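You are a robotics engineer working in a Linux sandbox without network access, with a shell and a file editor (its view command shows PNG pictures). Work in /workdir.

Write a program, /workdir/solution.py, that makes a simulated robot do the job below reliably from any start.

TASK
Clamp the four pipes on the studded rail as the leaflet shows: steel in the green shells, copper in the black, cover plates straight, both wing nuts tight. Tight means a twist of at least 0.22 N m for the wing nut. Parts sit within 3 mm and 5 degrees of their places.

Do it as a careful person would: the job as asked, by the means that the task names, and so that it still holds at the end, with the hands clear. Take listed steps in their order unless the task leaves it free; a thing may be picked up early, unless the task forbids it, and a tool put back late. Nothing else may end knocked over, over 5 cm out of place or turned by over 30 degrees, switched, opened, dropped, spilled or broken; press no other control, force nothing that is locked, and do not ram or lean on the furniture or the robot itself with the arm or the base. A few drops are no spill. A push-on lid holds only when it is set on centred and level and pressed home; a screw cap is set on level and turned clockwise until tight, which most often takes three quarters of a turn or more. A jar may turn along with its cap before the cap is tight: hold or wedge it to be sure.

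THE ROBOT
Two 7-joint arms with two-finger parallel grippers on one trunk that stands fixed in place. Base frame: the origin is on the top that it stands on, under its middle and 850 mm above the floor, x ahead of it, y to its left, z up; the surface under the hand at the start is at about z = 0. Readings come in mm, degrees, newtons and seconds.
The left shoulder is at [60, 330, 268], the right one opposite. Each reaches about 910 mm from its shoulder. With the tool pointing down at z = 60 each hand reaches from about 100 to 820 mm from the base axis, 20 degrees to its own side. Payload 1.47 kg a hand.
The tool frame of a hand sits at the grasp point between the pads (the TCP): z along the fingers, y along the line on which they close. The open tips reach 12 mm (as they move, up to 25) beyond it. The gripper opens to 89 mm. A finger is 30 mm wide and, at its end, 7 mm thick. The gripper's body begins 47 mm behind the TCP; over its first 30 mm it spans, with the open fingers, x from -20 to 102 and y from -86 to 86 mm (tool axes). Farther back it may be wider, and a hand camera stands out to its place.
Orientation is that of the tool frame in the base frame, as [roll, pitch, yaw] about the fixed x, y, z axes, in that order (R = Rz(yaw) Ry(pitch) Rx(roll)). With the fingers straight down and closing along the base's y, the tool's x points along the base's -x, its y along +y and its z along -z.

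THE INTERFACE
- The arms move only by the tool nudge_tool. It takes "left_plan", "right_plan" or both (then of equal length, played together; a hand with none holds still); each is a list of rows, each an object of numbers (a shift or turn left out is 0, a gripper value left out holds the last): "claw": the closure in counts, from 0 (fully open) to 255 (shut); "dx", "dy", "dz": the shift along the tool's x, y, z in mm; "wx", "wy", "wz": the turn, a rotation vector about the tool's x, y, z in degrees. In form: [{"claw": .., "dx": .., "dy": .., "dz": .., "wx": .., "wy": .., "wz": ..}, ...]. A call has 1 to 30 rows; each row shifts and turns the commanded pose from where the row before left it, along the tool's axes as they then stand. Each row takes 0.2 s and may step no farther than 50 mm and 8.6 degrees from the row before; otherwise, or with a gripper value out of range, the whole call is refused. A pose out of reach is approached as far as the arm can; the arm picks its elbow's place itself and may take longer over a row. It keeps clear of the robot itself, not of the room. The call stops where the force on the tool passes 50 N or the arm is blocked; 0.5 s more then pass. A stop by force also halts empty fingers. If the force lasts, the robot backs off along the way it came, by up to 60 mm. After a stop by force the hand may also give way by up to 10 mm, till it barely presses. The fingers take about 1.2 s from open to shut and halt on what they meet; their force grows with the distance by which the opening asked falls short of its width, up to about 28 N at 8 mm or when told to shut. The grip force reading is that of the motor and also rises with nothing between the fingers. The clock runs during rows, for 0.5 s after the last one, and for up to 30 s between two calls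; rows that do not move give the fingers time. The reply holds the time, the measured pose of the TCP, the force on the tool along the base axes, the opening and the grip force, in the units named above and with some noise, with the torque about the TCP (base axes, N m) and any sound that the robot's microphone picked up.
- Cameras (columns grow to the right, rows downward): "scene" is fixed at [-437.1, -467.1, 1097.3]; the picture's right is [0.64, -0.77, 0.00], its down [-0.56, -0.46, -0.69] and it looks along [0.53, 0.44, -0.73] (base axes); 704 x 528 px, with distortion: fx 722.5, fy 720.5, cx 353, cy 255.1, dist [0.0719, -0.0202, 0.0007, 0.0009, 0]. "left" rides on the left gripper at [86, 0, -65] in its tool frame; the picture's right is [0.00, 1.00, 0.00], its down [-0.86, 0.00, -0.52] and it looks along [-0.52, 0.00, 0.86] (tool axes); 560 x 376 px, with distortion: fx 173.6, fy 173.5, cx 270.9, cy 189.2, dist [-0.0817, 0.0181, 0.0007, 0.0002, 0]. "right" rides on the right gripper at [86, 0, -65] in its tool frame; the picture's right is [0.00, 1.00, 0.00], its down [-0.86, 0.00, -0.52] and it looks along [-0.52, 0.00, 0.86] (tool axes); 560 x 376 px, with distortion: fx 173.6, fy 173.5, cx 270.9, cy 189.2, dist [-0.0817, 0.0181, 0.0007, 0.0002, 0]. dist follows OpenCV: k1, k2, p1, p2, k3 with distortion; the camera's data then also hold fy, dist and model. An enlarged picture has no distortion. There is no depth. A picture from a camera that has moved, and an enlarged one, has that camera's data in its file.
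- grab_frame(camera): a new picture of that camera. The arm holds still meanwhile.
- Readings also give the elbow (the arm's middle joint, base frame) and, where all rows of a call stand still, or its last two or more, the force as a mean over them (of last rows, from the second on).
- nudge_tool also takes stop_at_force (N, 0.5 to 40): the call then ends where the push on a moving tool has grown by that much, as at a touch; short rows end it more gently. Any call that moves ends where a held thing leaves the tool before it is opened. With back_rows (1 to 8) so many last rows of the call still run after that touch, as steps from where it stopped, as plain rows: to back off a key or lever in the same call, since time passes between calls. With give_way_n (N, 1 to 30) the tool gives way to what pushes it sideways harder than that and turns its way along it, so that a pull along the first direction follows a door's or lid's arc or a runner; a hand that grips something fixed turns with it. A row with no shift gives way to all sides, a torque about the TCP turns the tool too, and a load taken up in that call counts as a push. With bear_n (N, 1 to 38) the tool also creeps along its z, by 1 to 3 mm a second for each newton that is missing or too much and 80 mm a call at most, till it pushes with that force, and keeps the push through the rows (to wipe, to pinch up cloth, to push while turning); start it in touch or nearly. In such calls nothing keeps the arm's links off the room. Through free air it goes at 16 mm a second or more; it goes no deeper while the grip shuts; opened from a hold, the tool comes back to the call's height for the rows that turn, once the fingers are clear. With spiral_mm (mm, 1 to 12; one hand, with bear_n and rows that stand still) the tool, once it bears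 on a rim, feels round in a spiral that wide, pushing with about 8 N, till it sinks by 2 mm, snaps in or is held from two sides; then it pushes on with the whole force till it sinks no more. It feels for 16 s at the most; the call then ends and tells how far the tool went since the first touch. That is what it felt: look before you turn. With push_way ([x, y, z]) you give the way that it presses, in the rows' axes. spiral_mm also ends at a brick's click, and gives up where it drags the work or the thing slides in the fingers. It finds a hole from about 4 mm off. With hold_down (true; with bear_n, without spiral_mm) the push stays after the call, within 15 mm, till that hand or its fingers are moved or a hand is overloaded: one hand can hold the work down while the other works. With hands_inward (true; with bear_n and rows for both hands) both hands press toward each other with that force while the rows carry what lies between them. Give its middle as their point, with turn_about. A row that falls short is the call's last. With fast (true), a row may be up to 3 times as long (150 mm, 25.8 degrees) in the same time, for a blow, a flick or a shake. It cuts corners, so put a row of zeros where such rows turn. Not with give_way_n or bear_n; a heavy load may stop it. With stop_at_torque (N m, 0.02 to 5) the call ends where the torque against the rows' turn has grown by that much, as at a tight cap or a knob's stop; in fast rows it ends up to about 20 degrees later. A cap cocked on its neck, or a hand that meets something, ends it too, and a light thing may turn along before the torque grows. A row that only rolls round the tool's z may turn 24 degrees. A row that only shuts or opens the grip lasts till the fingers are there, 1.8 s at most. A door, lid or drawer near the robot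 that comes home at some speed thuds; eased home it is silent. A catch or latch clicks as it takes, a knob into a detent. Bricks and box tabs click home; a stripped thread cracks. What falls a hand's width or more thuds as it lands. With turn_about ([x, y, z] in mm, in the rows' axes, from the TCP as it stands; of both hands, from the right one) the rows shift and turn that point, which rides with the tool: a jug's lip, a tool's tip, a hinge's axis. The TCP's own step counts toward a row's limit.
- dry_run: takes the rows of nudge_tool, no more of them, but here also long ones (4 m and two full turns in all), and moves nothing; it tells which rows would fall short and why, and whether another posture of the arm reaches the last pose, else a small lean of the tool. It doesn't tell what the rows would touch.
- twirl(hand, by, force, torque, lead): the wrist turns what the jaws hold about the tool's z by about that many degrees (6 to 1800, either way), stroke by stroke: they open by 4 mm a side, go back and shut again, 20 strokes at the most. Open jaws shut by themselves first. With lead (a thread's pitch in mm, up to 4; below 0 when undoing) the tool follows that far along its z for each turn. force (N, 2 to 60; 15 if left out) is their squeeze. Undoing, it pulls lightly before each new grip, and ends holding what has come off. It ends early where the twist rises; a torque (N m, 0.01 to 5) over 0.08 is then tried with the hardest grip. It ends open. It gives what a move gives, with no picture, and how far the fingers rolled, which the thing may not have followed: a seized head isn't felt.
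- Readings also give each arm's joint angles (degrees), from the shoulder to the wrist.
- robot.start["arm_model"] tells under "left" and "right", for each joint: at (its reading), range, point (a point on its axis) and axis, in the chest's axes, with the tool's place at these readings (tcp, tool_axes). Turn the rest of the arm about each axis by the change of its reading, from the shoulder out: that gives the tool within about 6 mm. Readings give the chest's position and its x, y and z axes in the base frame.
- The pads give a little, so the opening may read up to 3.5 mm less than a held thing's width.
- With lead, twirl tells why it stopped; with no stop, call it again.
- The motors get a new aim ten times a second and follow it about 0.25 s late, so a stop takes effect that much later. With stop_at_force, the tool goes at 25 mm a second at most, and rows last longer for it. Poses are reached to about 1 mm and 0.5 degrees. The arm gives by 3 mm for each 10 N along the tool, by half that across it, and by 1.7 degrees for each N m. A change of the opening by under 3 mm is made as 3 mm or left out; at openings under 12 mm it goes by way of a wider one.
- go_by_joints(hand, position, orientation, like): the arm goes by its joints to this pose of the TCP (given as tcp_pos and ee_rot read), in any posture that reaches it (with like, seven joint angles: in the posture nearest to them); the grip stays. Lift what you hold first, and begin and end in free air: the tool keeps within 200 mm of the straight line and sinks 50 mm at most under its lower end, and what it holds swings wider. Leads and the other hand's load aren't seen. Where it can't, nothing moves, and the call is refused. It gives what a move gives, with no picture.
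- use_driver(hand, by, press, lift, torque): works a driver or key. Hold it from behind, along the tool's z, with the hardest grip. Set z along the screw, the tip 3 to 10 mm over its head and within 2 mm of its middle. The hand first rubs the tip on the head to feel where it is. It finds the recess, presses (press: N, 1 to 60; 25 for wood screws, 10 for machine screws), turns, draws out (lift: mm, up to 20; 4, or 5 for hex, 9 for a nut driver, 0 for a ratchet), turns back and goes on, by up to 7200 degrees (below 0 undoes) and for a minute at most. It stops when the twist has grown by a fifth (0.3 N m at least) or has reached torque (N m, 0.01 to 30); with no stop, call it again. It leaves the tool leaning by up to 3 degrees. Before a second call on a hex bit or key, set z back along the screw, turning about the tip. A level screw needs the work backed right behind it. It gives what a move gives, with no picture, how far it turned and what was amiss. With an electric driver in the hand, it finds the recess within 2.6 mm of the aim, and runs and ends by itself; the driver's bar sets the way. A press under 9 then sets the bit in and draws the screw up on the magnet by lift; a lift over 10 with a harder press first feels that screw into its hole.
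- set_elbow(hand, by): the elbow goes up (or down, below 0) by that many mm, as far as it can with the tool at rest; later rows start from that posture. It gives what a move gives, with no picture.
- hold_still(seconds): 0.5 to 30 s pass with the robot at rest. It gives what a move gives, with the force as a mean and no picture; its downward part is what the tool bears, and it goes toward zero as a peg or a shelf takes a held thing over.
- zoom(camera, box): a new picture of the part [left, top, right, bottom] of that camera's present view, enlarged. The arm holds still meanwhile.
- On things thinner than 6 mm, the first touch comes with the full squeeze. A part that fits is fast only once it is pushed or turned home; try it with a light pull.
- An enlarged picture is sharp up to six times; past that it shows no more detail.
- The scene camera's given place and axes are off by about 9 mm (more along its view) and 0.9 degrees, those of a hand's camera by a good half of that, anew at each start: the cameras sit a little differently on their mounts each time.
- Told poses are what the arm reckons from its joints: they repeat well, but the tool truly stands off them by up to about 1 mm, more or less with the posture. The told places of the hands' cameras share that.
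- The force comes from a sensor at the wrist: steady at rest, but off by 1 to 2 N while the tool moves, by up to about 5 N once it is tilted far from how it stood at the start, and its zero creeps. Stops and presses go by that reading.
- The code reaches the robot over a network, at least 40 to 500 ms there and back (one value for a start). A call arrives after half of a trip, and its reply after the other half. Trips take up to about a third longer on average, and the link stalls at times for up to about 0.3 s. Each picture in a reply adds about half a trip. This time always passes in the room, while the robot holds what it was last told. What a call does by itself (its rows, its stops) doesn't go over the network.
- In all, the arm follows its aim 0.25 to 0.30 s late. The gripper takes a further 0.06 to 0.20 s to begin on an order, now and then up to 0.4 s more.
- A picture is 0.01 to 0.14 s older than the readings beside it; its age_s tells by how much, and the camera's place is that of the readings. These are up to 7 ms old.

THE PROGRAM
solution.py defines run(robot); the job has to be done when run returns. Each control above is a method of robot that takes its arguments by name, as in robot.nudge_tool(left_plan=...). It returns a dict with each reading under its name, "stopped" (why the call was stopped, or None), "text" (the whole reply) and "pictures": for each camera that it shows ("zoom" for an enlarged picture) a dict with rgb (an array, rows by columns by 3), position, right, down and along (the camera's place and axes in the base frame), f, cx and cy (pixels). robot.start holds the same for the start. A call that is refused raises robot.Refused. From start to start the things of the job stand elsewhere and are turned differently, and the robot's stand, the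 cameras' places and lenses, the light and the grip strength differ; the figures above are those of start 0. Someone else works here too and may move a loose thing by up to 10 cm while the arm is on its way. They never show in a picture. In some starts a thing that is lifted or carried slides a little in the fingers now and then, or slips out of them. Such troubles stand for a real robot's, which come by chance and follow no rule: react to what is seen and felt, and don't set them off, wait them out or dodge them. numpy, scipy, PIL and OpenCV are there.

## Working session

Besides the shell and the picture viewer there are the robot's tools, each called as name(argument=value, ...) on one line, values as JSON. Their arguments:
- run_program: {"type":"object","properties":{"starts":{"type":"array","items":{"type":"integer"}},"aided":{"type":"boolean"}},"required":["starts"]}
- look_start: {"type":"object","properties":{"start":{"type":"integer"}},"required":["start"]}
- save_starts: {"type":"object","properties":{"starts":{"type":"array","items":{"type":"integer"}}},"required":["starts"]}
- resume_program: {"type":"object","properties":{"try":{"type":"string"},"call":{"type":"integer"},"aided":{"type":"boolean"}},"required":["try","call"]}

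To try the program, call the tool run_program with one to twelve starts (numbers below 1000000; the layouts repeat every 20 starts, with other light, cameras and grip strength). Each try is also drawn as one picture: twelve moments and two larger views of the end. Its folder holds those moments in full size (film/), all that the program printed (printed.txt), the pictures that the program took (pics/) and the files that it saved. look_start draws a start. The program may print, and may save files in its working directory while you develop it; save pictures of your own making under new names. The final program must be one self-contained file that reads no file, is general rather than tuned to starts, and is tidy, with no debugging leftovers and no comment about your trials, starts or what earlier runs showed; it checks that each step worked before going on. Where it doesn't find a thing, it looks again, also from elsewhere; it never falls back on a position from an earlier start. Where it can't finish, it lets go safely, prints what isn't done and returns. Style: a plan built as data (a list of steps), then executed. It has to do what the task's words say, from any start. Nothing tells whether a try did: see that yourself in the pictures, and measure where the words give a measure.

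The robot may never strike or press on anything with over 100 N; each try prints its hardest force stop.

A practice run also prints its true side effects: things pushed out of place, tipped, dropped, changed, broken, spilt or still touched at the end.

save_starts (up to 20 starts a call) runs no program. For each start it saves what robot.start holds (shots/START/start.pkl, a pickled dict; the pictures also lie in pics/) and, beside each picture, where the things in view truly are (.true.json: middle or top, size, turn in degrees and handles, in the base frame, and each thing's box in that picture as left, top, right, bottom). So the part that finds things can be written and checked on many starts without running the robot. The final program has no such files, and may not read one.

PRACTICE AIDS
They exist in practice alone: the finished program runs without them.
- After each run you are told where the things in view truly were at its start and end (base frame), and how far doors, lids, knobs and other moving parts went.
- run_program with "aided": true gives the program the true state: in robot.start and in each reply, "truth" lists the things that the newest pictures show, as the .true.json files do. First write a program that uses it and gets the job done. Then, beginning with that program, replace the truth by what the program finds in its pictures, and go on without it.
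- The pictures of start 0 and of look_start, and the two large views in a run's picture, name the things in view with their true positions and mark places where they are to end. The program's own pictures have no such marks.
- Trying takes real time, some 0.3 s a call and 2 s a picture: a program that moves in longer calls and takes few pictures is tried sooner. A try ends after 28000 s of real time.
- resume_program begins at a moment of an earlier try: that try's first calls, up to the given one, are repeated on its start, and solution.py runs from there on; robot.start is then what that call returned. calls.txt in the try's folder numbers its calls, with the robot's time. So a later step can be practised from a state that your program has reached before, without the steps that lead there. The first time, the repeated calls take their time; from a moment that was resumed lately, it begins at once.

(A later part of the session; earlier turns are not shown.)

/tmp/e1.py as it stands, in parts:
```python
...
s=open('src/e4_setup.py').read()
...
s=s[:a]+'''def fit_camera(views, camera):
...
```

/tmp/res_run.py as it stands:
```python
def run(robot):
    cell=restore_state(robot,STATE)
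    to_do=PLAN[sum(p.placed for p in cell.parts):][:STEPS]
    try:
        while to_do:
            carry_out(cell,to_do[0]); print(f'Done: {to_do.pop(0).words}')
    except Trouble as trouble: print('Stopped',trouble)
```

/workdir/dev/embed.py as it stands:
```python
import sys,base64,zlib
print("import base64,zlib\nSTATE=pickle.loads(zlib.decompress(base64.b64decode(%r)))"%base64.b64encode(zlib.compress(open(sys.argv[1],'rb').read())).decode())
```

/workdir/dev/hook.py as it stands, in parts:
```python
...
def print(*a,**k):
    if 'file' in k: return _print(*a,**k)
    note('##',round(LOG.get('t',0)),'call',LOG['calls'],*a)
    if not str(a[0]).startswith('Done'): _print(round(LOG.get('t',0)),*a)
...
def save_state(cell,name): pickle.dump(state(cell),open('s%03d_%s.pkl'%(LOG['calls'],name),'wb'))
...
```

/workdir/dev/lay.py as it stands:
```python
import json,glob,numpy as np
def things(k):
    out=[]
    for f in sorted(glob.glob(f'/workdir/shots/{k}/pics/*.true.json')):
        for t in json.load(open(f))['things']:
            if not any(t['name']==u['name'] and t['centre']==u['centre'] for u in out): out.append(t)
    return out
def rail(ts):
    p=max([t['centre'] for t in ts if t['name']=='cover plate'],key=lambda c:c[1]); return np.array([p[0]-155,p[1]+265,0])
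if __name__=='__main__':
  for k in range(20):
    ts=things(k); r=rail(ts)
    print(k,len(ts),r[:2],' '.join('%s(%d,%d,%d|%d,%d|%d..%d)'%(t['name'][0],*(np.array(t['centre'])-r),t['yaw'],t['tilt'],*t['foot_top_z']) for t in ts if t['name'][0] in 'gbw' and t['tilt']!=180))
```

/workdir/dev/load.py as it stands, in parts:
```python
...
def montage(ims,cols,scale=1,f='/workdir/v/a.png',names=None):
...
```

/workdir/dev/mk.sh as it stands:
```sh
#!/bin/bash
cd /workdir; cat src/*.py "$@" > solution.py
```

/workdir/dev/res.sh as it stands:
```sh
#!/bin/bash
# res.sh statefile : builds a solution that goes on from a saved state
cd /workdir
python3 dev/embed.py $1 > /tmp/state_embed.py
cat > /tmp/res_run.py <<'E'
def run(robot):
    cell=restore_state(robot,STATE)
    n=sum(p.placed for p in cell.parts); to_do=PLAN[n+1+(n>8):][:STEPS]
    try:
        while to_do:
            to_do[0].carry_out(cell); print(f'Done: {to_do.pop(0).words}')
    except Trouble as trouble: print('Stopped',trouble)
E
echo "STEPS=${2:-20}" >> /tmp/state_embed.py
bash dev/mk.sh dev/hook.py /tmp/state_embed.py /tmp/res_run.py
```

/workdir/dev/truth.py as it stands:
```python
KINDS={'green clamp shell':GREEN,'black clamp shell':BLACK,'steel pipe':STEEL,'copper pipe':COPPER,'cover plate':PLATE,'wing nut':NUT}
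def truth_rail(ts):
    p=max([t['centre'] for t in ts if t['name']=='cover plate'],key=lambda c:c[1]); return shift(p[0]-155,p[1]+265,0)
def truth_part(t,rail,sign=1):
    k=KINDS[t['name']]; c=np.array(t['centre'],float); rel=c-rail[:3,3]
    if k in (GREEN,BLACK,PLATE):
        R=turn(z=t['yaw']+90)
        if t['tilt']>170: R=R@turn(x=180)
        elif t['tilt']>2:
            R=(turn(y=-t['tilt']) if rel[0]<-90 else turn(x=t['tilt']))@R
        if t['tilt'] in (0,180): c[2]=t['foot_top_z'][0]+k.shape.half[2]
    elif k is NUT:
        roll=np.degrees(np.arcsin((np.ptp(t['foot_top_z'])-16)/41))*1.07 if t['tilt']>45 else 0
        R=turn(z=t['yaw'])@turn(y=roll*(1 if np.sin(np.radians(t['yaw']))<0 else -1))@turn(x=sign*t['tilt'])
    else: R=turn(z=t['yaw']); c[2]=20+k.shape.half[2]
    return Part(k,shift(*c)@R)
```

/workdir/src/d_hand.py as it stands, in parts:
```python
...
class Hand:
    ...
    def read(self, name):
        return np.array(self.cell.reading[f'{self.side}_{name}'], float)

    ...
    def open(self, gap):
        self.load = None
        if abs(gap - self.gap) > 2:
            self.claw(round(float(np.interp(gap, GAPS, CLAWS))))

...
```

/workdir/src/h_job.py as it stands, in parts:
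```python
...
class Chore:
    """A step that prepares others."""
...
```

```bash
cd /workdir && cat runs/042_start200/printed.txt; awk '{printf "%s:%s:%s ", $1,int($2), substr($4,1,4)}' runs/042_start200/calls.txt | cut -c3000-6500; echo; ls runs/042_start200/pics | grep png | tr '\n' ' '
```

```text
Done: board, rail and parts found
Done: green shell, grooves up, on the left stud
Done: green shell, grooves up, on the right stud
Done: far steel pipe
near steel pipe: the steel pipe slipped out of the fingers
Done: near steel pipe
Done: green shell, grooves down, on the left stud
Done: green shell, grooves down, on the right stud
Done: black shell, grooves up, on the left stud
Done: black shell, grooves up, on the right stud
Done: parts drawn out of tight places
Done: far copper pipe
near copper pipe: the copper pipe slipped out of the fingers
near copper pipe: the copper pipe did not come to its seat
near copper pipe: the copper pipe did not come to its seat
near copper pipe: the copper pipe did not come to its seat
Done: near copper pipe
Done: black shell, grooves down, on the left stud
Done: black shell, grooves down, on the right stud
Done: cover plate on the left stud
Done: cover plate on the right stud
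wing nut tight on the left stud: the wing nut slipped out of the fingers
Done: wing nut tight on the left stud
Done: wing nut tight on the right stud
46:396:zoom 247:399:nudg 248:401:nudg 249:402:nudg 250:403:nudg 251:405:go_b 252:407:hold 253:409:go_b 254:409:zoom 255:409:zoom 256:409:zoom 257:409:zoom 258:412:nudg 259:416:go_b 260:416:zoom 261:419:nudg 262:421:nudg 263:422:nudg 264:423:nudg 265:426:go_b 266:430:go_b 267:431:go_b 268:433:nudg 269:436:nudg 270:437:nudg 271:439:go_b 272:442:go_b 273:444:go_b 274:446:nudg 275:448:nudg 276:449:nudg 277:450:nudg 278:450:zoom 279:452:nudg 280:455:go_b 281:457:go_b 282:457:zoom 283:461:go_b 284:461:zoom 285:462:go_b 286:463:zoom 287:467:go_b 288:467:zoom 289:471:nudg 290:473:go_b 291:473:zoom 292:476:nudg 293:478:nudg 294:479:nudg 295:480:nudg 296:482:go_b 297:484:go_b 298:486:nudg 299:490:nudg 300:491:nudg 301:493:go_b 302:495:go_b 303:497:go_b 304:499:nudg 305:502:nudg 306:503:nudg 307:504:nudg 308:504:zoom 309:506:nudg 310:508:go_b 311:510:go_b 312:510:zoom 313:514:go_b 314:514:zoom 315:516:go_b 316:516:zoom 317:520:go_b 318:520:zoom 319:524:nudg 320:527:go_b 321:529:go_b 322:529:zoom 323:532:nudg 324:535:nudg 325:536:nudg 326:537:nudg 327:539:go_b 328:544:go_b 329:547:nudg 330:550:nudg 331:551:nudg 332:556:go_b 333:558:go_b 334:560:nudg 335:562:nudg 336:564:nudg 337:565:nudg 338:565:zoom 339:567:nudg 340:569:go_b 341:571:go_b 342:571:zoom 343:575:go_b 344:575:zoom 345:577:go_b 346:577:zoom 347:581:go_b 348:581:zoom 349:585:nudg 350:587:go_b 351:587:zoom 352:590:nudg 353:592:nudg 354:593:nudg 355:595:nudg 356:597:go_b 357:600:go_b 358:602:nudg 359:606:nudg 360:607:nudg 361:608:nudg 362:608:zoom 363:610:go_b 364:612:nudg 365:615:nudg 366:616:nudg 367:617:nudg 368:617:nudg 369:619:nudg 370:620:nudg 371:621:nudg 372:622:nudg 373:622:zoom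 374:625:nudg 375:627:go_b 376:627:zoom 377:630:nudg 378:632:nudg 379:634:nudg 380:634:zoom 381:635:nudg 382:637:go_b 383:639:go_b 384:639:zoom 385:640:nudg 386:643:nudg 387:647:nudg 388:648:nudg 389:649:nudg 390:650:zoom 391:653:nudg 392:655:go_b 393:657:go_b 394:657:zoom 395:660:nudg 396:663:nudg 397:664:nudg 398:665:zoom 399:666:nudg 400:668:go_b 401:669:go_b 402:669:zoom 403:670:nudg 404:673:nudg 405:676:nudg 406:677:nudg 407:678:nudg 408:678:zoom 409:682:nudg 410:684:go_b 411:687:go_b 412:687:zoom 413:690:nudg 414:692:nudg 415:693:nudg 416:693:zoom 417:695:nudg 418:697:go_b 419:699:go_b 420:699:zoom 421:700:nudg 422:703:nudg 423:705:nudg 424:706:nudg 425:706:zoom 426:708:nudg 427:711:go_b 428:713:go_b 429:713:go_b 430:714:zoom 431:716:nudg 432:718:nudg 433:720:nudg 434:720:zoom 435:721:nudg 436:723:go_b 437:725:go_b 438:729:go_b 439:729:zoom 440:730:nudg 441:733:nudg 442:735:nudg 443:736:nudg 444:736:nudg 445:736:zoom 446:740:nudg 447:742:go_b 448:744:go_b 449:744:zoom 450:747:nudg 451:750:nudg 452:751:nudg 453:751:zoom 454:753:nudg 455:754:go_b 456:754:zoom 457:756:nudg 458:758:nudg 459:760:nudg 460:761:nudg 461:761:zoom 462:764:nudg 463:766:go_b 464:766:zoom 465:769:nudg 466:772:nudg 467:774:nudg 468:774:zoom 469:775:nudg 470:777:go_b 471:779:go_b 472:781:go_b 473:782:go_b 474:782:zoom 475:784:nudg 476:786:nudg 477:788:nudg 478:789:nudg 479:789:zoom 480:792:nudg 481:795:go_b 482:795:zoom 483:798:nudg 484:800:nudg 485:802:nudg 486:802:zoom 487:803:nudg 488:805:go_b 489:807:go_b 490:809:hold 491:810:go_b 492:810:zoom 493:811:zoom 494:814:nudg 495:818:go_b 496:819:zoom 497:822:nudg 498:824:nudg 499:826:nudg 500:826:zoom 501:827:nudg 502:829:go_b 503:830:go_b 504:830:zoom 505:832:nudg 506:834:nudg 507:835:nudg 508:836:nudg 509:837:nudg 510:837:zoom 511:842:nudg 512:845:go_b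 513:847:go_b 514:850:go_b 515:8

000_left.png 000_right.png 000_scene.png 004_zoom.png 007_zoom.png 009_zoom.png 011_zoom.png 015_zoom.png 018_zoom.png 020_zoom.png 023_zoom.png 025_zoom.png 030_zoom.png 033_zoom.png 035_zoom.png 038_zoom.png 042_zoom.png 043_zoom.png 044_zoom.png 045_zoom.png 046_zoom.png 047_zoom.png 048_zoom.png 049_zoom.png 050_zoom.png 052_zoom.png 053_zoom.png 054_zoom.png 055_zoom.png 056_zoom.png 057_zoom.png 060_zoom.png 061_zoom.png 062_zoom.png 063_zoom.png 068_zoom.png 069_zoom.png 070_zoom.png 071_zoom.png 072_zoom.png 073_zoom.png 074_zoom.png 080_zoom.png 085_zoom.png 091_zoom.png 100_zoom.png 105_zoom.png 110_zoom.png 116_zoom.png 125_zoom.png 131_zoom.png 145_zoom.png 150_zoom.png 159_zoom.png 160_zoom.png 161_zoom.png 162_zoom.png 165_zoom.png 180_zoom.png 184_zoom.png 188_zoom.png 192_zoom.png 201_zoom.png 206_zoom.png 211_zoom.png 215_zoom.png 222_zoom.png 227_zoom.png 231_zoom.png 236_zoom.png 242_zoom.png 247_zoom.png 251_zoom.png 256_zoom.png 263_zoom.png 269_zoom.png 281_zoom.png 285_zoom.png 293_zoom.png 294_zoom.png 295_zoom.png 297_zoom.png 300_zoom.png 319_zoom.png 324_zoom.png 326_zoom.png 328_zoom.png 330_zoom.png 333_zoom.png 351_zoom.png 356_zoom.png 358_zoom.png 360_zoom.png 362_zoom.png 366_zoom.png 383_zoom.png 388_zoom.png 390_zoom.png 392_zoom.png 394_zoom.png 397_zoom.png 409_zoom.png 420_zoom.png 423_zoom.png 428_zoom.png 432_zoom.png 438_zoom.png 442_zoom.png 447_zoom.png 451_zoom.png 457_zoom.png 461_zoom.png 465_zoom.png 469_zoom.png 475_zoom.png 480_zoom.png 484_zoom.png 489_zoom.png 495_zoom.png 500_zoom.png 504_zoom.png 507_zoom.png 512_zoom.png 515_zoom.png 519_zoom.png 526_zoom.png 531_zoom.png 534_zoom.png 538_zoom.png 544_zoom.png 545_zoom.png 548_zoom.png 553_zoom.png 557_zoom.png 563_zoom.png 570_zoom.png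 574_zoom.png 579_zoom.png 659_zoom.png 663_zoom.png 666_zoom.png 672_zoom.png 679_zoom.png 683_zoom.png 686_zoom.png 692_zoom.png 696_zoom.png 700_zoom.png 703_zoom.png 
```

```bash
cd /workdir && python3 - <<'E'
exec(open('dev/load.py').read())
n=['285','294','297','300','319','333','351','366','383','397','409','420']
ims=[cv2.imread(f'runs/042_start200/pics/{k}_zoom.png')[...,::-1] for k in n]
montage(ims,4,0.75,names=n)
E
ls runs/042_start200/film; grep -B3 -A12 "slipped" runs/040_start142/log.txt | cut -c1-200 | head -60
```

```text
00_0s.png
01_44s.png
02_89s.png
03_129s.png
04_189s.png
05_295s.png
06_410s.png
07_630s.png
08_740s.png
09_867s.png
10_1071s.png
11_1251s.png
  gap 17.6 force [0.1 0.4 0.4] [-0.1  0.  -0.9  0.   0.2  0. ]
  in hand 76 [0. 0. 0.] [0. 0. 0.] gap 17.6 err [ 0.2 -0.1 -0. ] (yaw 0.0 tilt 0)
    move 297 {} [  0.1   7.4 138.9] turn -0 gap 0 F [-0.1  0.   0.5] T [-0.02 -0.02 -0.01] 2.1s stopped (left hand): the held thing left the tool; the commanded pose 
## 632 call 297 near copper pipe: the copper pipe slipped out of the fingers
  identify ['v078_examine-l-copper'] [ 55. 354.  29.] -> [ 54.8 358.3  29. ] yaw -0.4 up [0. 0. 1.] q 0.01 err [  11.  -153.7   20. ] (yaw 10.0 tilt 172)
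  identify ['v079_examine-l-copper'] [ 55. 404.  29.] -> [ 53.2 402.3  29. ] yaw -1.7 up [0. 0. 1.] q 0.02 err [   9.4 -109.7   20. ] (yaw 10.0 tilt 172)
  identify ['v081_examine-l-copper'] [ 55. 354.  29.] -> [ 49.2 353.   29. ] yaw 2.0 up [ 0. -0.  1.] q 0.01 err [   5.4 -159.    20. ] (yaw 10.0 tilt 172)
  identify ['v082_examine-l-copper'] [ 55. 404.  29.] -> [ 64.8 405.   29. ] yaw -1.0 up [0. 0. 1.] q 0.01 err [  21. -107.   20.] (yaw 10.0 tilt 172)
  identify ['v084_examine-l-copper'] [ 55. 354.  29.] -> [ 57.9 352.6  29. ] yaw -2.7 up [0. 0. 1.] q 0.01 err [  14.1 -159.4   20. ] (yaw 10.0 tilt 172)
  identify ['v085_examine-l-copper'] [ 55. 404.  29.] -> [ 57.8 401.6  29. ] yaw 1.6 up [ 0. -0.  1.] q 0.01 err [  14.  -110.3   20. ] (yaw 10.0 tilt 172)
  identify ['v094_examine-l-copper'] [ 55. 354.  29.] -> [ 47.3 361.3  29. ] yaw -3.4 up [0. 0. 1.] q 0.01 err [   3.5 -150.7   20. ] (yaw 10.0 tilt 172)
  identify ['v095_examine-l-copper'] [ 55. 404.  29.] -> [ 61.7 404.6  29. ] yaw -1.4 up [0. 0. 1.] q 0.01 err [  17.9 -107.3   20. ] (yaw 10.0 tilt 172)
  identify ['v097_examine-l-copper'] [ 55. 354.  29.] -> [ 59.6 356.   29. ] yaw -0.4 up [0. 0. 1.] q 0.01 err [  15.8 -156.    20. ] (yaw 10.0 tilt 172)
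  identify ['v098_examine-l-copper'] [ 55. 404.  29.] -> [ 45.3 409.3  29. ] yaw -1.4 up [0. 0. 1.] q 0.01 err [   1.5 -102.7   20. ] (yaw 10.0 tilt 172)
  identify ['v100_examine-l-copper'] [ 55. 354.  29.] -> [ 64.4 354.   29. ] yaw 0.3 up [ 0. -0.  1.] q 0.01 err [  20.6 -158.    20. ] (yaw 10.0 tilt 172)
  identify ['v101_examine-l-copper'] [ 55. 404.  29.] -> [ 51.5 399.3  29. ] yaw -0.0 up [ 0. -0.  1.] q 0.01 err [   7.7 -112.7   20. ] (yaw 10.0 tilt 172)
```

View /workdir/v/a.png

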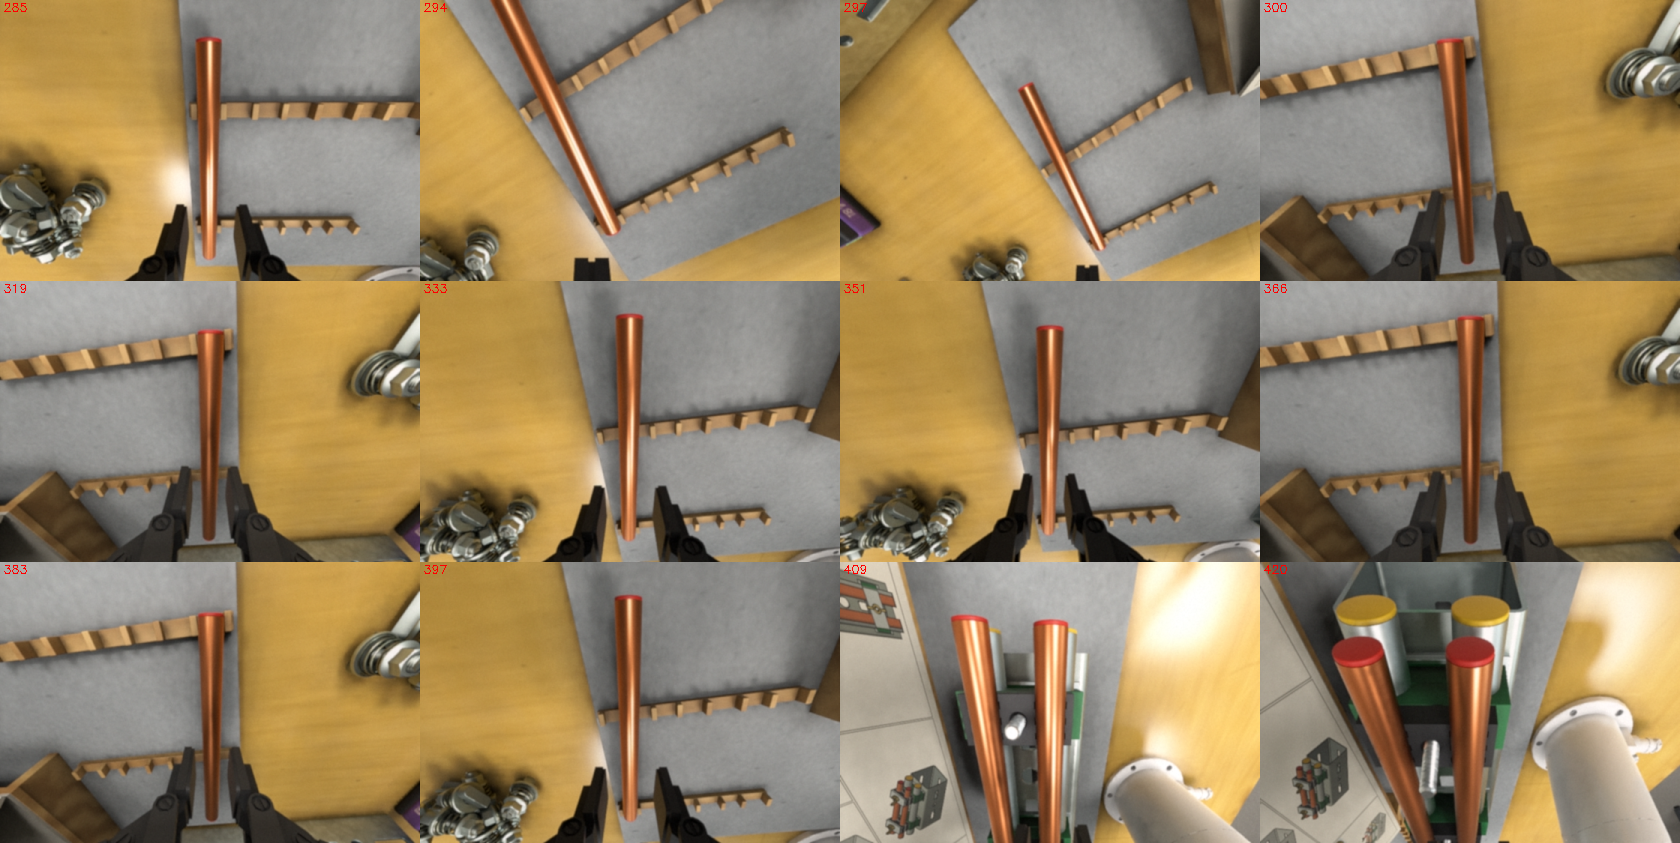

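```bash
cd /workdir && cat > /tmp/short.py <<'E'
PLAN=PLAN[:1]+[Chore('save',lambda cell: save_state(cell,'ready'))]
E
bash dev/mk.sh dev/hook.py /tmp/short.py
cat > dev/fab.py <<'E'
"""fab.py statefile n out : the state with the first n steps' parts mounted and all others unknown"""
exec(open('/workdir/dev/load.py').read())
S=pickle.load(open(sys.argv[1],'rb')); n=int(sys.argv[2]); keep=sys.argv[4:]
steps=[s for s in PLAN if isinstance(s,Step)][:n]
S['parts']=[(s.kind.name,S['rail']@s.place,True) for s in steps]+[p for p in S['parts'] if not p[2] and any(k in p[0]+' %d'%round(p[1][1,3]-S['board'][1,3],-1) for k in keep)]
print([(p[0],(p[1][:3,3]-S['board'][:3,3]).round()) for p in S['parts'][n:]])
pickle.dump(S,open(sys.argv[3],'wb'))
E
```

```text
(no output)
```

run_program(starts=[200], aided=true)

```text
start 200: the program ran to its end; ended at 82 s after 62 calls; force stops 0; side effects: none; picture: runs/045_start200/film.png
truly, at the start (base frame, mm): green clamp shell middle [257.0, 82.0, 21.0], turned 23.0 degrees; green clamp shell middle [106.0, 45.0, 9.0], turned -2.0 degrees; green clamp shell middle [190.0, -70.0, 21.0], turned -90.0 degrees; green clamp shell middle [190.0, -140.0, 21.0], turned -90.0 degrees; steel pipe middle [290.0, 495.0, 32.0], turned 0.0 degrees; steel pipe middle [290.0, 551.0, 32.0], turned 0.0 degrees; black clamp shell middle [118.0, 175.0, 16.0], turned -87.0 degrees; black clamp shell middle [291.0, 0.0, 19.0], turned -90.0 degrees; black clamp shell middle [291.0, -70.0, 19.0], turned -90.0 degrees; black clamp shell middle [291.0, -140.0, 19.0], turned -90.0 degrees; copper pipe middle [290.0, 604.0, 29.0], turned 0.0 degrees; copper pipe middle [290.0, 654.0, 29.0], turned 0.0 degrees; cover plate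 middle [390.0, -15.0, 24.0], turned -90.0 degrees; cover plate middle [390.0, -80.0, 24.0], turned -90.0 degrees; wing nut middle [503.0, -72.0, 20.0], turned 8.0 degrees; wing nut middle [427.0, -185.0, 10.0], turned 98.0 degrees
truly, at the end (base frame, mm): green clamp shell middle [257.0, 82.0, 21.0], turned 23.0 degrees; green clamp shell middle [106.0, 45.0, 9.0], turned -2.0 degrees; green clamp shell middle [190.0, -70.0, 21.0], turned -90.0 degrees; green clamp shell middle [190.0, -140.0, 21.0], turned -90.0 degrees; steel pipe middle [290.0, 495.0, 32.0], turned 0.0 degrees; steel pipe middle [290.0, 551.0, 32.0], turned 0.0 degrees; black clamp shell middle [118.0, 175.0, 16.0], turned -87.0 degrees; black clamp shell middle [291.0, 0.0, 19.0], turned -90.0 degrees; black clamp shell middle [291.0, -70.0, 19.0], turned -90.0 degrees; black clamp shell middle [291.0, -140.0, 19.0], turned -90.0 degrees; copper pipe middle [290.0, 604.0, 29.0], turned 0.0 degrees; copper pipe middle [290.0, 654.0, 29.0], turned 0.0 degrees; cover plate middle [390.0, -15.0, 24.0], turned -90.0 degrees; cover plate middle [390.0, -80.0, 24.0], turned -90.0 degrees; wing nut middle [503.0, -72.0, 20.0], turned 8.0 degrees; wing nut middle [427.0, -185.0, 10.0], turned 98.0 degrees
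```

```bash
cd /workdir && python3 dev/fab.py runs/045_start200/s*_ready.pkl 9 /tmp/s200.pkl && bash dev/res.sh /tmp/s200.pkl 1
```

```text
[]
```

resume_program(try="042_start200", call=252, aided=true)

```text
start 200: the program ran to its end; ended at 506 s after 64 calls; force stops 0; side effects: none; picture: runs/046_start200/film.png
truly, at the start (base frame, mm): green clamp shell middle [257.0, 82.0, 21.0], turned 23.0 degrees; green clamp shell middle [106.0, 45.0, 9.0], turned -2.0 degrees; green clamp shell middle [190.0, -70.0, 21.0], turned -90.0 degrees; green clamp shell middle [190.0, -140.0, 21.0], turned -90.0 degrees; steel pipe middle [290.0, 495.0, 32.0], turned 0.0 degrees; steel pipe middle [290.0, 551.0, 32.0], turned 0.0 degrees; black clamp shell middle [118.0, 175.0, 16.0], turned -87.0 degrees; black clamp shell middle [291.0, 0.0, 19.0], turned -90.0 degrees; black clamp shell middle [291.0, -70.0, 19.0], turned -90.0 degrees; black clamp shell middle [291.0, -140.0, 19.0], turned -90.0 degrees; copper pipe middle [290.0, 604.0, 29.0], turned 0.0 degrees; copper pipe middle [290.0, 654.0, 29.0], turned 0.0 degrees; cover plate middle [390.0, -15.0, 24.0], turned -90.0 degrees; cover plate middle [390.0, -80.0, 24.0], turned -90.0 degrees; wing nut middle [503.0, -72.0, 20.0], turned 8.0 degrees; wing nut middle [427.0, -185.0, 10.0], turned 98.0 degrees
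truly, at the end (base frame, mm): green clamp shell middle [235.0, 188.0, 125.0], turned 90.0 degrees; green clamp shell middle [236.0, 312.0, 125.0], turned -90.0 degrees; green clamp shell middle [235.0, 188.0, 143.0], turned -90.0 degrees; green clamp shell middle [236.0, 312.0, 143.0], turned -90.0 degrees; steel pipe middle [259.0, 250.0, 134.0], turned -90.0 degrees; steel pipe middle [211.0, 250.0, 134.0], turned -90.0 degrees; black clamp shell middle [235.0, 188.0, 159.0], turned -90.0 degrees; black clamp shell middle [236.0, 312.0, 159.0], turned -90.0 degrees; black clamp shell middle [291.0, -70.0, 19.0], turned -90.0 degrees; black clamp shell middle [291.0, -140.0, 19.0], turned -90.0 degrees; copper pipe middle [255.0, 251.0, 166.0], turned -90.0 degrees; copper pipe middle [216.0, 250.0, 166.0], turned -90.0 degrees; cover plate middle [390.0, -15.0, 24.0], turned -90.0 degrees; cover plate middle [390.0, -80.0, 24.0], turned -90.0 degrees; wing nut middle [503.0, -72.0, 20.0], turned 8.0 degrees; wing nut middle [427.0, -185.0, 10.0], turned 98.0 degrees
447 near copper pipe: the copper pipe did not come to its seat
```

```bash
cd /workdir && cut -c1-230 runs/046_start200/log.txt; cut -c1-200 runs/046_start200/moves.txt | head -40; ls runs/046_start200/*.pkl | xargs -n1 basename | tr '\n' ' '
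```

```text
  identify ['v007_examine-l-copper'] [ 56. 354.  29.] -> [ 57.3 357.9  29. ] yaw -0.1 up [-0.  0.  1.] q 0.01 err [-35.2 -34.6  -8. ] (yaw -7.0 tilt 50)
  identify ['v008_examine-l-copper'] [ 56. 404.  29.] -> [ 47.5 408.6  29. ] yaw -1.1 up [-0. -0.  1.] q 0.01 err [-45.1  16.1  -8. ] (yaw -7.0 tilt 50)
  identify ['v009_examine-l-copper'] [133. 391.  20.] -> [ 95.3 393.3  31.8] yaw 173.3 up [-0.03  0.    1.  ] q 0.52 err [ 2.7  0.8 -5.2] (yaw -7.0 tilt 50)
 take 79 copper pipe [ 95.3 393.3  31.8] left FINAL w 18.0 o 26 at [ 0.   0.  -7.8] lean 2 -> 0 goal [-20.    0.1 166.4] tip 0
  identify ['v010_remeasure-l-copper'] [ 95. 393.  32.] -> [ 94.4 392.4  32. ] yaw 173.0 up [-0.03 -0.    1.  ] q 0.70 err [ 1.9 -0.1 -5. ] (yaw -7.0 tilt 50)
  gap 17.6 force [ 0.  -1.  -0.1] [ 0.2  0.  -0.8  0.   0.1  0. ]
  in hand 10 [0. 0. 0.] [0. 0. 0.] gap 17.6 err [ 1.9  0.2 -5. ] (yaw -7.0 tilt 50)
  in hand 10 [0. 0. 0.] [0. 0. 0.] gap 17.6 err [ 0.4 -1.4 -2.5] (yaw -90.0 tilt 47)
    move 91 {'bear_n': 6} [  0.1   0.3 -15.1] turn -0 gap 18 F [ 0.1 -0.7  3.8] T [ 0.11  0.02 -0.05] 3.2s 
## 447 call 91 near copper pipe: the copper pipe did not come to its seat
  in hand 10 [0. 0. 0.] [0. 0. 0.] gap 17.6 err [ 1.4 -0.1 -3.2] (yaw -7.0 tilt 47)
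    move 97 {'stop_at_force': 3} [-0.5  0.2 -9.9] turn 0 gap 18 F [-0.2 -0.2  0.5] T [ 0.07 -0.07  0.02] 2.1s stopped in row 7 (left hand): the force on the tool changed by as much
  release at [ 93.3 393.1  34.1] [-0.2 -0.2  0.5]
  identify ['v011_remeasure-l-copper'] [ 94. 392.  32.] -> [ 94.5 393.   32. ] yaw 173.0 up [-0.03  0.    1.  ] q 0.69 err [ 1.9  0.5 -5. ] (yaw -6.0 tilt 46)
  rail ['v012_viewrail-l', 'v013_viewrail-l', 'v014_viewrail-l', 'v015_viewrail-l'] [235.9 250.2  -1.2] -0.6 q 0.36
  rail ['v012_viewrail-l', 'v013_viewrail-l', 'v014_viewrail-l', 'v015_viewrail-l'] [235.8 250.2  -1.1] -0.6 q 0.37
 take 110 copper pipe [ 94.5 393.   32. ] left FINAL w 18.0 o 26 at [ 0.   0.  -7.8] lean 2 -> 0 goal [-19.7   0.4 166.4] tip 0
  identify ['v016_remeasure-l-copper'] [ 94. 393.  32.] -> [ 93.1 393.2  32. ] yaw 173.3 up [-0.03  0.    1.  ] q 0.58 err [ 0.5  0.7 -5. ] (yaw -6.0 tilt 46)
  gap 17.6 force [0.  0.1 0.1] [ 0.1  0.   0.4  0.  -0.1  0. ]
  in hand 16 [0. 0. 0.] [0. 0. 0.] gap 17.6 err [ 0.4  0.1 -5. ] (yaw -7.0 tilt 46)
  in hand 16 [0. 0. 0.] [0. 0. 0.] gap 17.6 err [ 0.3  0.  -2.1] (yaw -91.0 tilt 46)
    move 122 {'bear_n': 6} [ -0.4  -0.7 -15. ] turn -0 gap 18 F [-0.4 -1.6  3.5] T [ 0.09 -0.1   0.07] 3.2s 
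  release at [-19.7   0.1 163.9] [-0.4 -1.6  3.5]
  on rail v017_measuremounted-l-copper [ 0.  -0.1  0.   0.  -0.   0.4] q 1.22 err [0.1 0.  0.4] (yaw -90.0 tilt 45)
  rail ['v017_measuremounted-l-copper'] [235.9 250.2  -0. ] -0.7 q 0.33
## 506 call 125 Done: near copper pipe
62 409 l go_by [ 52. -34. -49.  98. -25. 104.  -2.] [403.3 475.8 434.2] 0.0 [0. 0. 0.] 0.02 
63 411 r go_by [ 41. -17. -10. 132.  -3.  65.  33.] [ 392.  -140.6  239.9] 37.6 [-0.4 -0.6  0.1] 0.0 
65 413 r go_by [ 47. -28.   4. 145.   2.  63.  49.] [265.2 -78.3 217.6] 37.6 [-0.5 -0.6 -0.1] -0.01 
67 414 r go_by [ 51. -19.  14. 137.   5.  61.  61.] [215.    5.9 217.3] 37.6 [-0.7 -0.6 -0.4] 0.0 
69 416 r go_by [ 57.  10.  26. 108.  -5.  64.  85.] [135.1 176.5 217.7] 37.6 [-1.  -0.7  0. ] 0.0 
71 418 r go_by [59. 23. 17. 84. -7. 74. 46.] [237.5 229.1 247.7] 37.6 [-0.6 -0.8 -0.2] -0.01 
73 420 r go_by [ 47.  -6.  -7.  91. -16.  89.  22.] [453.  -87.9 441.5] 37.6 [-0.9 -0.4 -0.2] 0.02 
74 422 r go_by [ 52. -34. -49.  99. -25. 104.  -2.] [ 401.7 -476.7  433. ] 37.6 [-0.5 -0.8  0. ] -0.01 
75 424 l go_by [ -0. -38. -40. 140. -24.  72. -26.] [281.3 573.1 241.1] 0.0 [0.2 0.2 0. ] 0.01 
80 428 l nudge [ -0. -38. -39. 140. -24.  72. -25.] [281.2 573.  241.2] 26.0 [ 0.3 -0.1 -0.1] 0.01 
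81 429 l go_by [ 43. -58. -84. 134. -62.  70. -12.] [328.7 643.4 113.7] 26.0 [ 0.   0.  -0.2] 0.0 
83 432 l nudge stop_a [ 46. -58. -90. 135. -66.  66. -11.] [329.2 641.9  79.5] 26.0 [-0.1  0.1  0.1] 0.01 
84 434 l nudge stop_a [ 48. -60. -95. 136. -70.  64. -10.] [329.2 642.5  48.5] 26.0 [ 0.  -0.1 -0.1] 0.01 
85 435 l nudge [ 48. -59. -95. 136. -70.  64.  -9.] [329.2 642.3  48.5] 17.6 [ 0.  -1.  -0.1] 0.11 
86 436 l nudge [ 44. -57. -87. 135. -64.  68. -12.] [329.6 641.6  94. ] 17.6 [ 0.1  0.  -1. ] 0.0 
87 438 l go_by [ 33. -36. -58. 105. -30.  94. -30.] [329.6 641.5 373.8] 17.6 [ 0.  -0.1 -1. ] 0.01 
88 440 l go_by [ 70. -50. -47. 100. -30. 112. -15.] [384.5 430.1 435.9] 17.6 [-0.2 -0.2 -1.1] 0.0 
89 442 l go_by [ 94. -90. -34. 157. -36. 108.  -9.] [215.4 249.9 233. ] 17.6 [ 0.3 -0.4 -1. ] 0.0 
90 444 l nudge stop_a [ 91. -93. -40. 163. -41. 106. -10.] [215.8 249.9 194.7] 17.6 [-0.1 -0.2 -1. ] 0.01 
91 447 l nudge bear_n [ 90. -93. -42. 166. -44. 105. -10.] [215.9 250.2 179.6] 17.6 [ 0.1 -0.7  3.8] -0.05 
92 448 l nudge [ 94. -88. -34. 157. -36. 108.  -9.] [215.4 250.3 232.9] 17.6 [-0.1 -0.2 -0.8] 0.01 
93 451 l go_by [ 68. -49. -46. 100. -30. 111. -17.] [383.3 440.5 438.9] 17.6 [-0.1 -0.4 -0.8] 0.0 
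94 453 l go_by [ 38. -50. -66. 123. -44.  83. -20.] [330.6 641.6 253.9] 17.6 [-0.3 -0.2 -1. ] 0.01 
95 455 l go_by [ 45. -60. -87. 135. -66.  70. -11.] [328.7 642.   93.3] 17.6 [ 0.2 -0.3 -1.1] 0.01 
96 457 l nudge stop_a [ 47. -61. -93. 135. -70.  66.  -9.] [329.3 642.4  60.4] 17.6 [ 0.2 -0.5 -0.9] 0.02 
97 459 l nudge stop_a [ 48. -61. -94. 135. -71.  65.  -9.] [328.8 642.6  50.5] 17.6 [-0.2 -0.2  0.5] 0.02 stopped in row 7 (left hand): the force on the tool changed by as much as was asked; the comma
98 460 l nudge [ 48. -61. -94. 135. -71.  65.  -9.] [328.8 642.6  50.5] 26.0 [-0.3 -0.3  0.3] 0.01 
99 462 l nudge [ 44. -59. -87. 135. -65.  69. -12.] [329.4 642.3  95.5] 26.0 [ 0.2 -0.1 -0.2] 0.01 
101 464 l nudge [ 44. -59. -87. 135. -64.  69. -12.] [329.2 642.5  95.7] 88.8 [ 0.1 -0.1  0. ] 0.0 
102 465 l go_by [ 38. -50. -66. 122. -44.  84. -20.] [329.6 642.3 256.5] 88.8 [ 0.2 -0.1  0.2] 0.01 
103 467 l go_by [ 55. -54. -11. 153. -10.  81.  50.] [235.  187.1 254.8] 88.8 [0.1 0.3 0.4] 0.0 
105 472 l go_by [  56.  -54.  -12.  153.  -10.   81. -130.] [236.  187.5 255. ] 88.8 [-0.1 -0.3  0.3] 0.01 
107 474 l go_by [  36.  -70.  -18.  157.  -17.   92. -151.] [236.4 311.6 255.3] 88.8 [-0.1 -0.2  0.1] 0.0 
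109 478 l go_by [ 18. -66.  -7. 158.  -6.  88.  15.] [235.7 311.3 254.7] 88.8 [-0.2  0.  -0.4] 0.01 
111 482 l nudge [ 17. -66.  -7. 158.  -6.  88.  15.] [235.7 311.3 254.6] 26.0 [-0.1 -0.1 -0.3] 0.01 
112 485 l go_by [-12. -26. -17. 136.  -1.  69.  88.] [364.4 488.8 256.7] 26.0 [-0.1 -0.3  0.2] 0.01 
113 486 l go_by [-26.  -2. -24. 140.   1.  41. 122.] [327.8 642.7 113.9] 26.0 [-0.3  0.   0.1] 0.01 
115 489 l nudge stop_a [-26.   3. -24. 141.   5.  35. 120.] [327.7 642.3  79. ] 26.0 [-0.3 -0.4  0. ] 0.02 
116 491 l nudge stop_a [-26.   8. -23. 142.   9.  30. 116.] [328.  642.   49.5] 26.0 [-0.3  0.1 -0.1] 0.01 
117 492 l nudge [-26.   8. -23. 142.   9.  30. 117.] [328.  642.1  49.6] 17.6 [0.  0.1 0.1] 0.0 
s061_choose.pkl s110_choose.pkl v001_survey-r.pkl v002_survey-r.pkl v003_survey-r.pkl v004_survey-r.pkl v005_survey-r.pkl v006_survey-l.pkl v007_examine-l-copper.pkl v008_examine-l-copper.pkl v009_examine-l-copper.pkl v010_remeasure-l-copper.pkl v011_remeasure-l-copper.pkl v012_viewrail-l.pkl v013_viewrail-l.pkl v014_viewrail-l.pkl v015_viewrail-l.pkl v016_remeasure-l-copper.pkl v017_measuremounted-l-copper.pkl 
```

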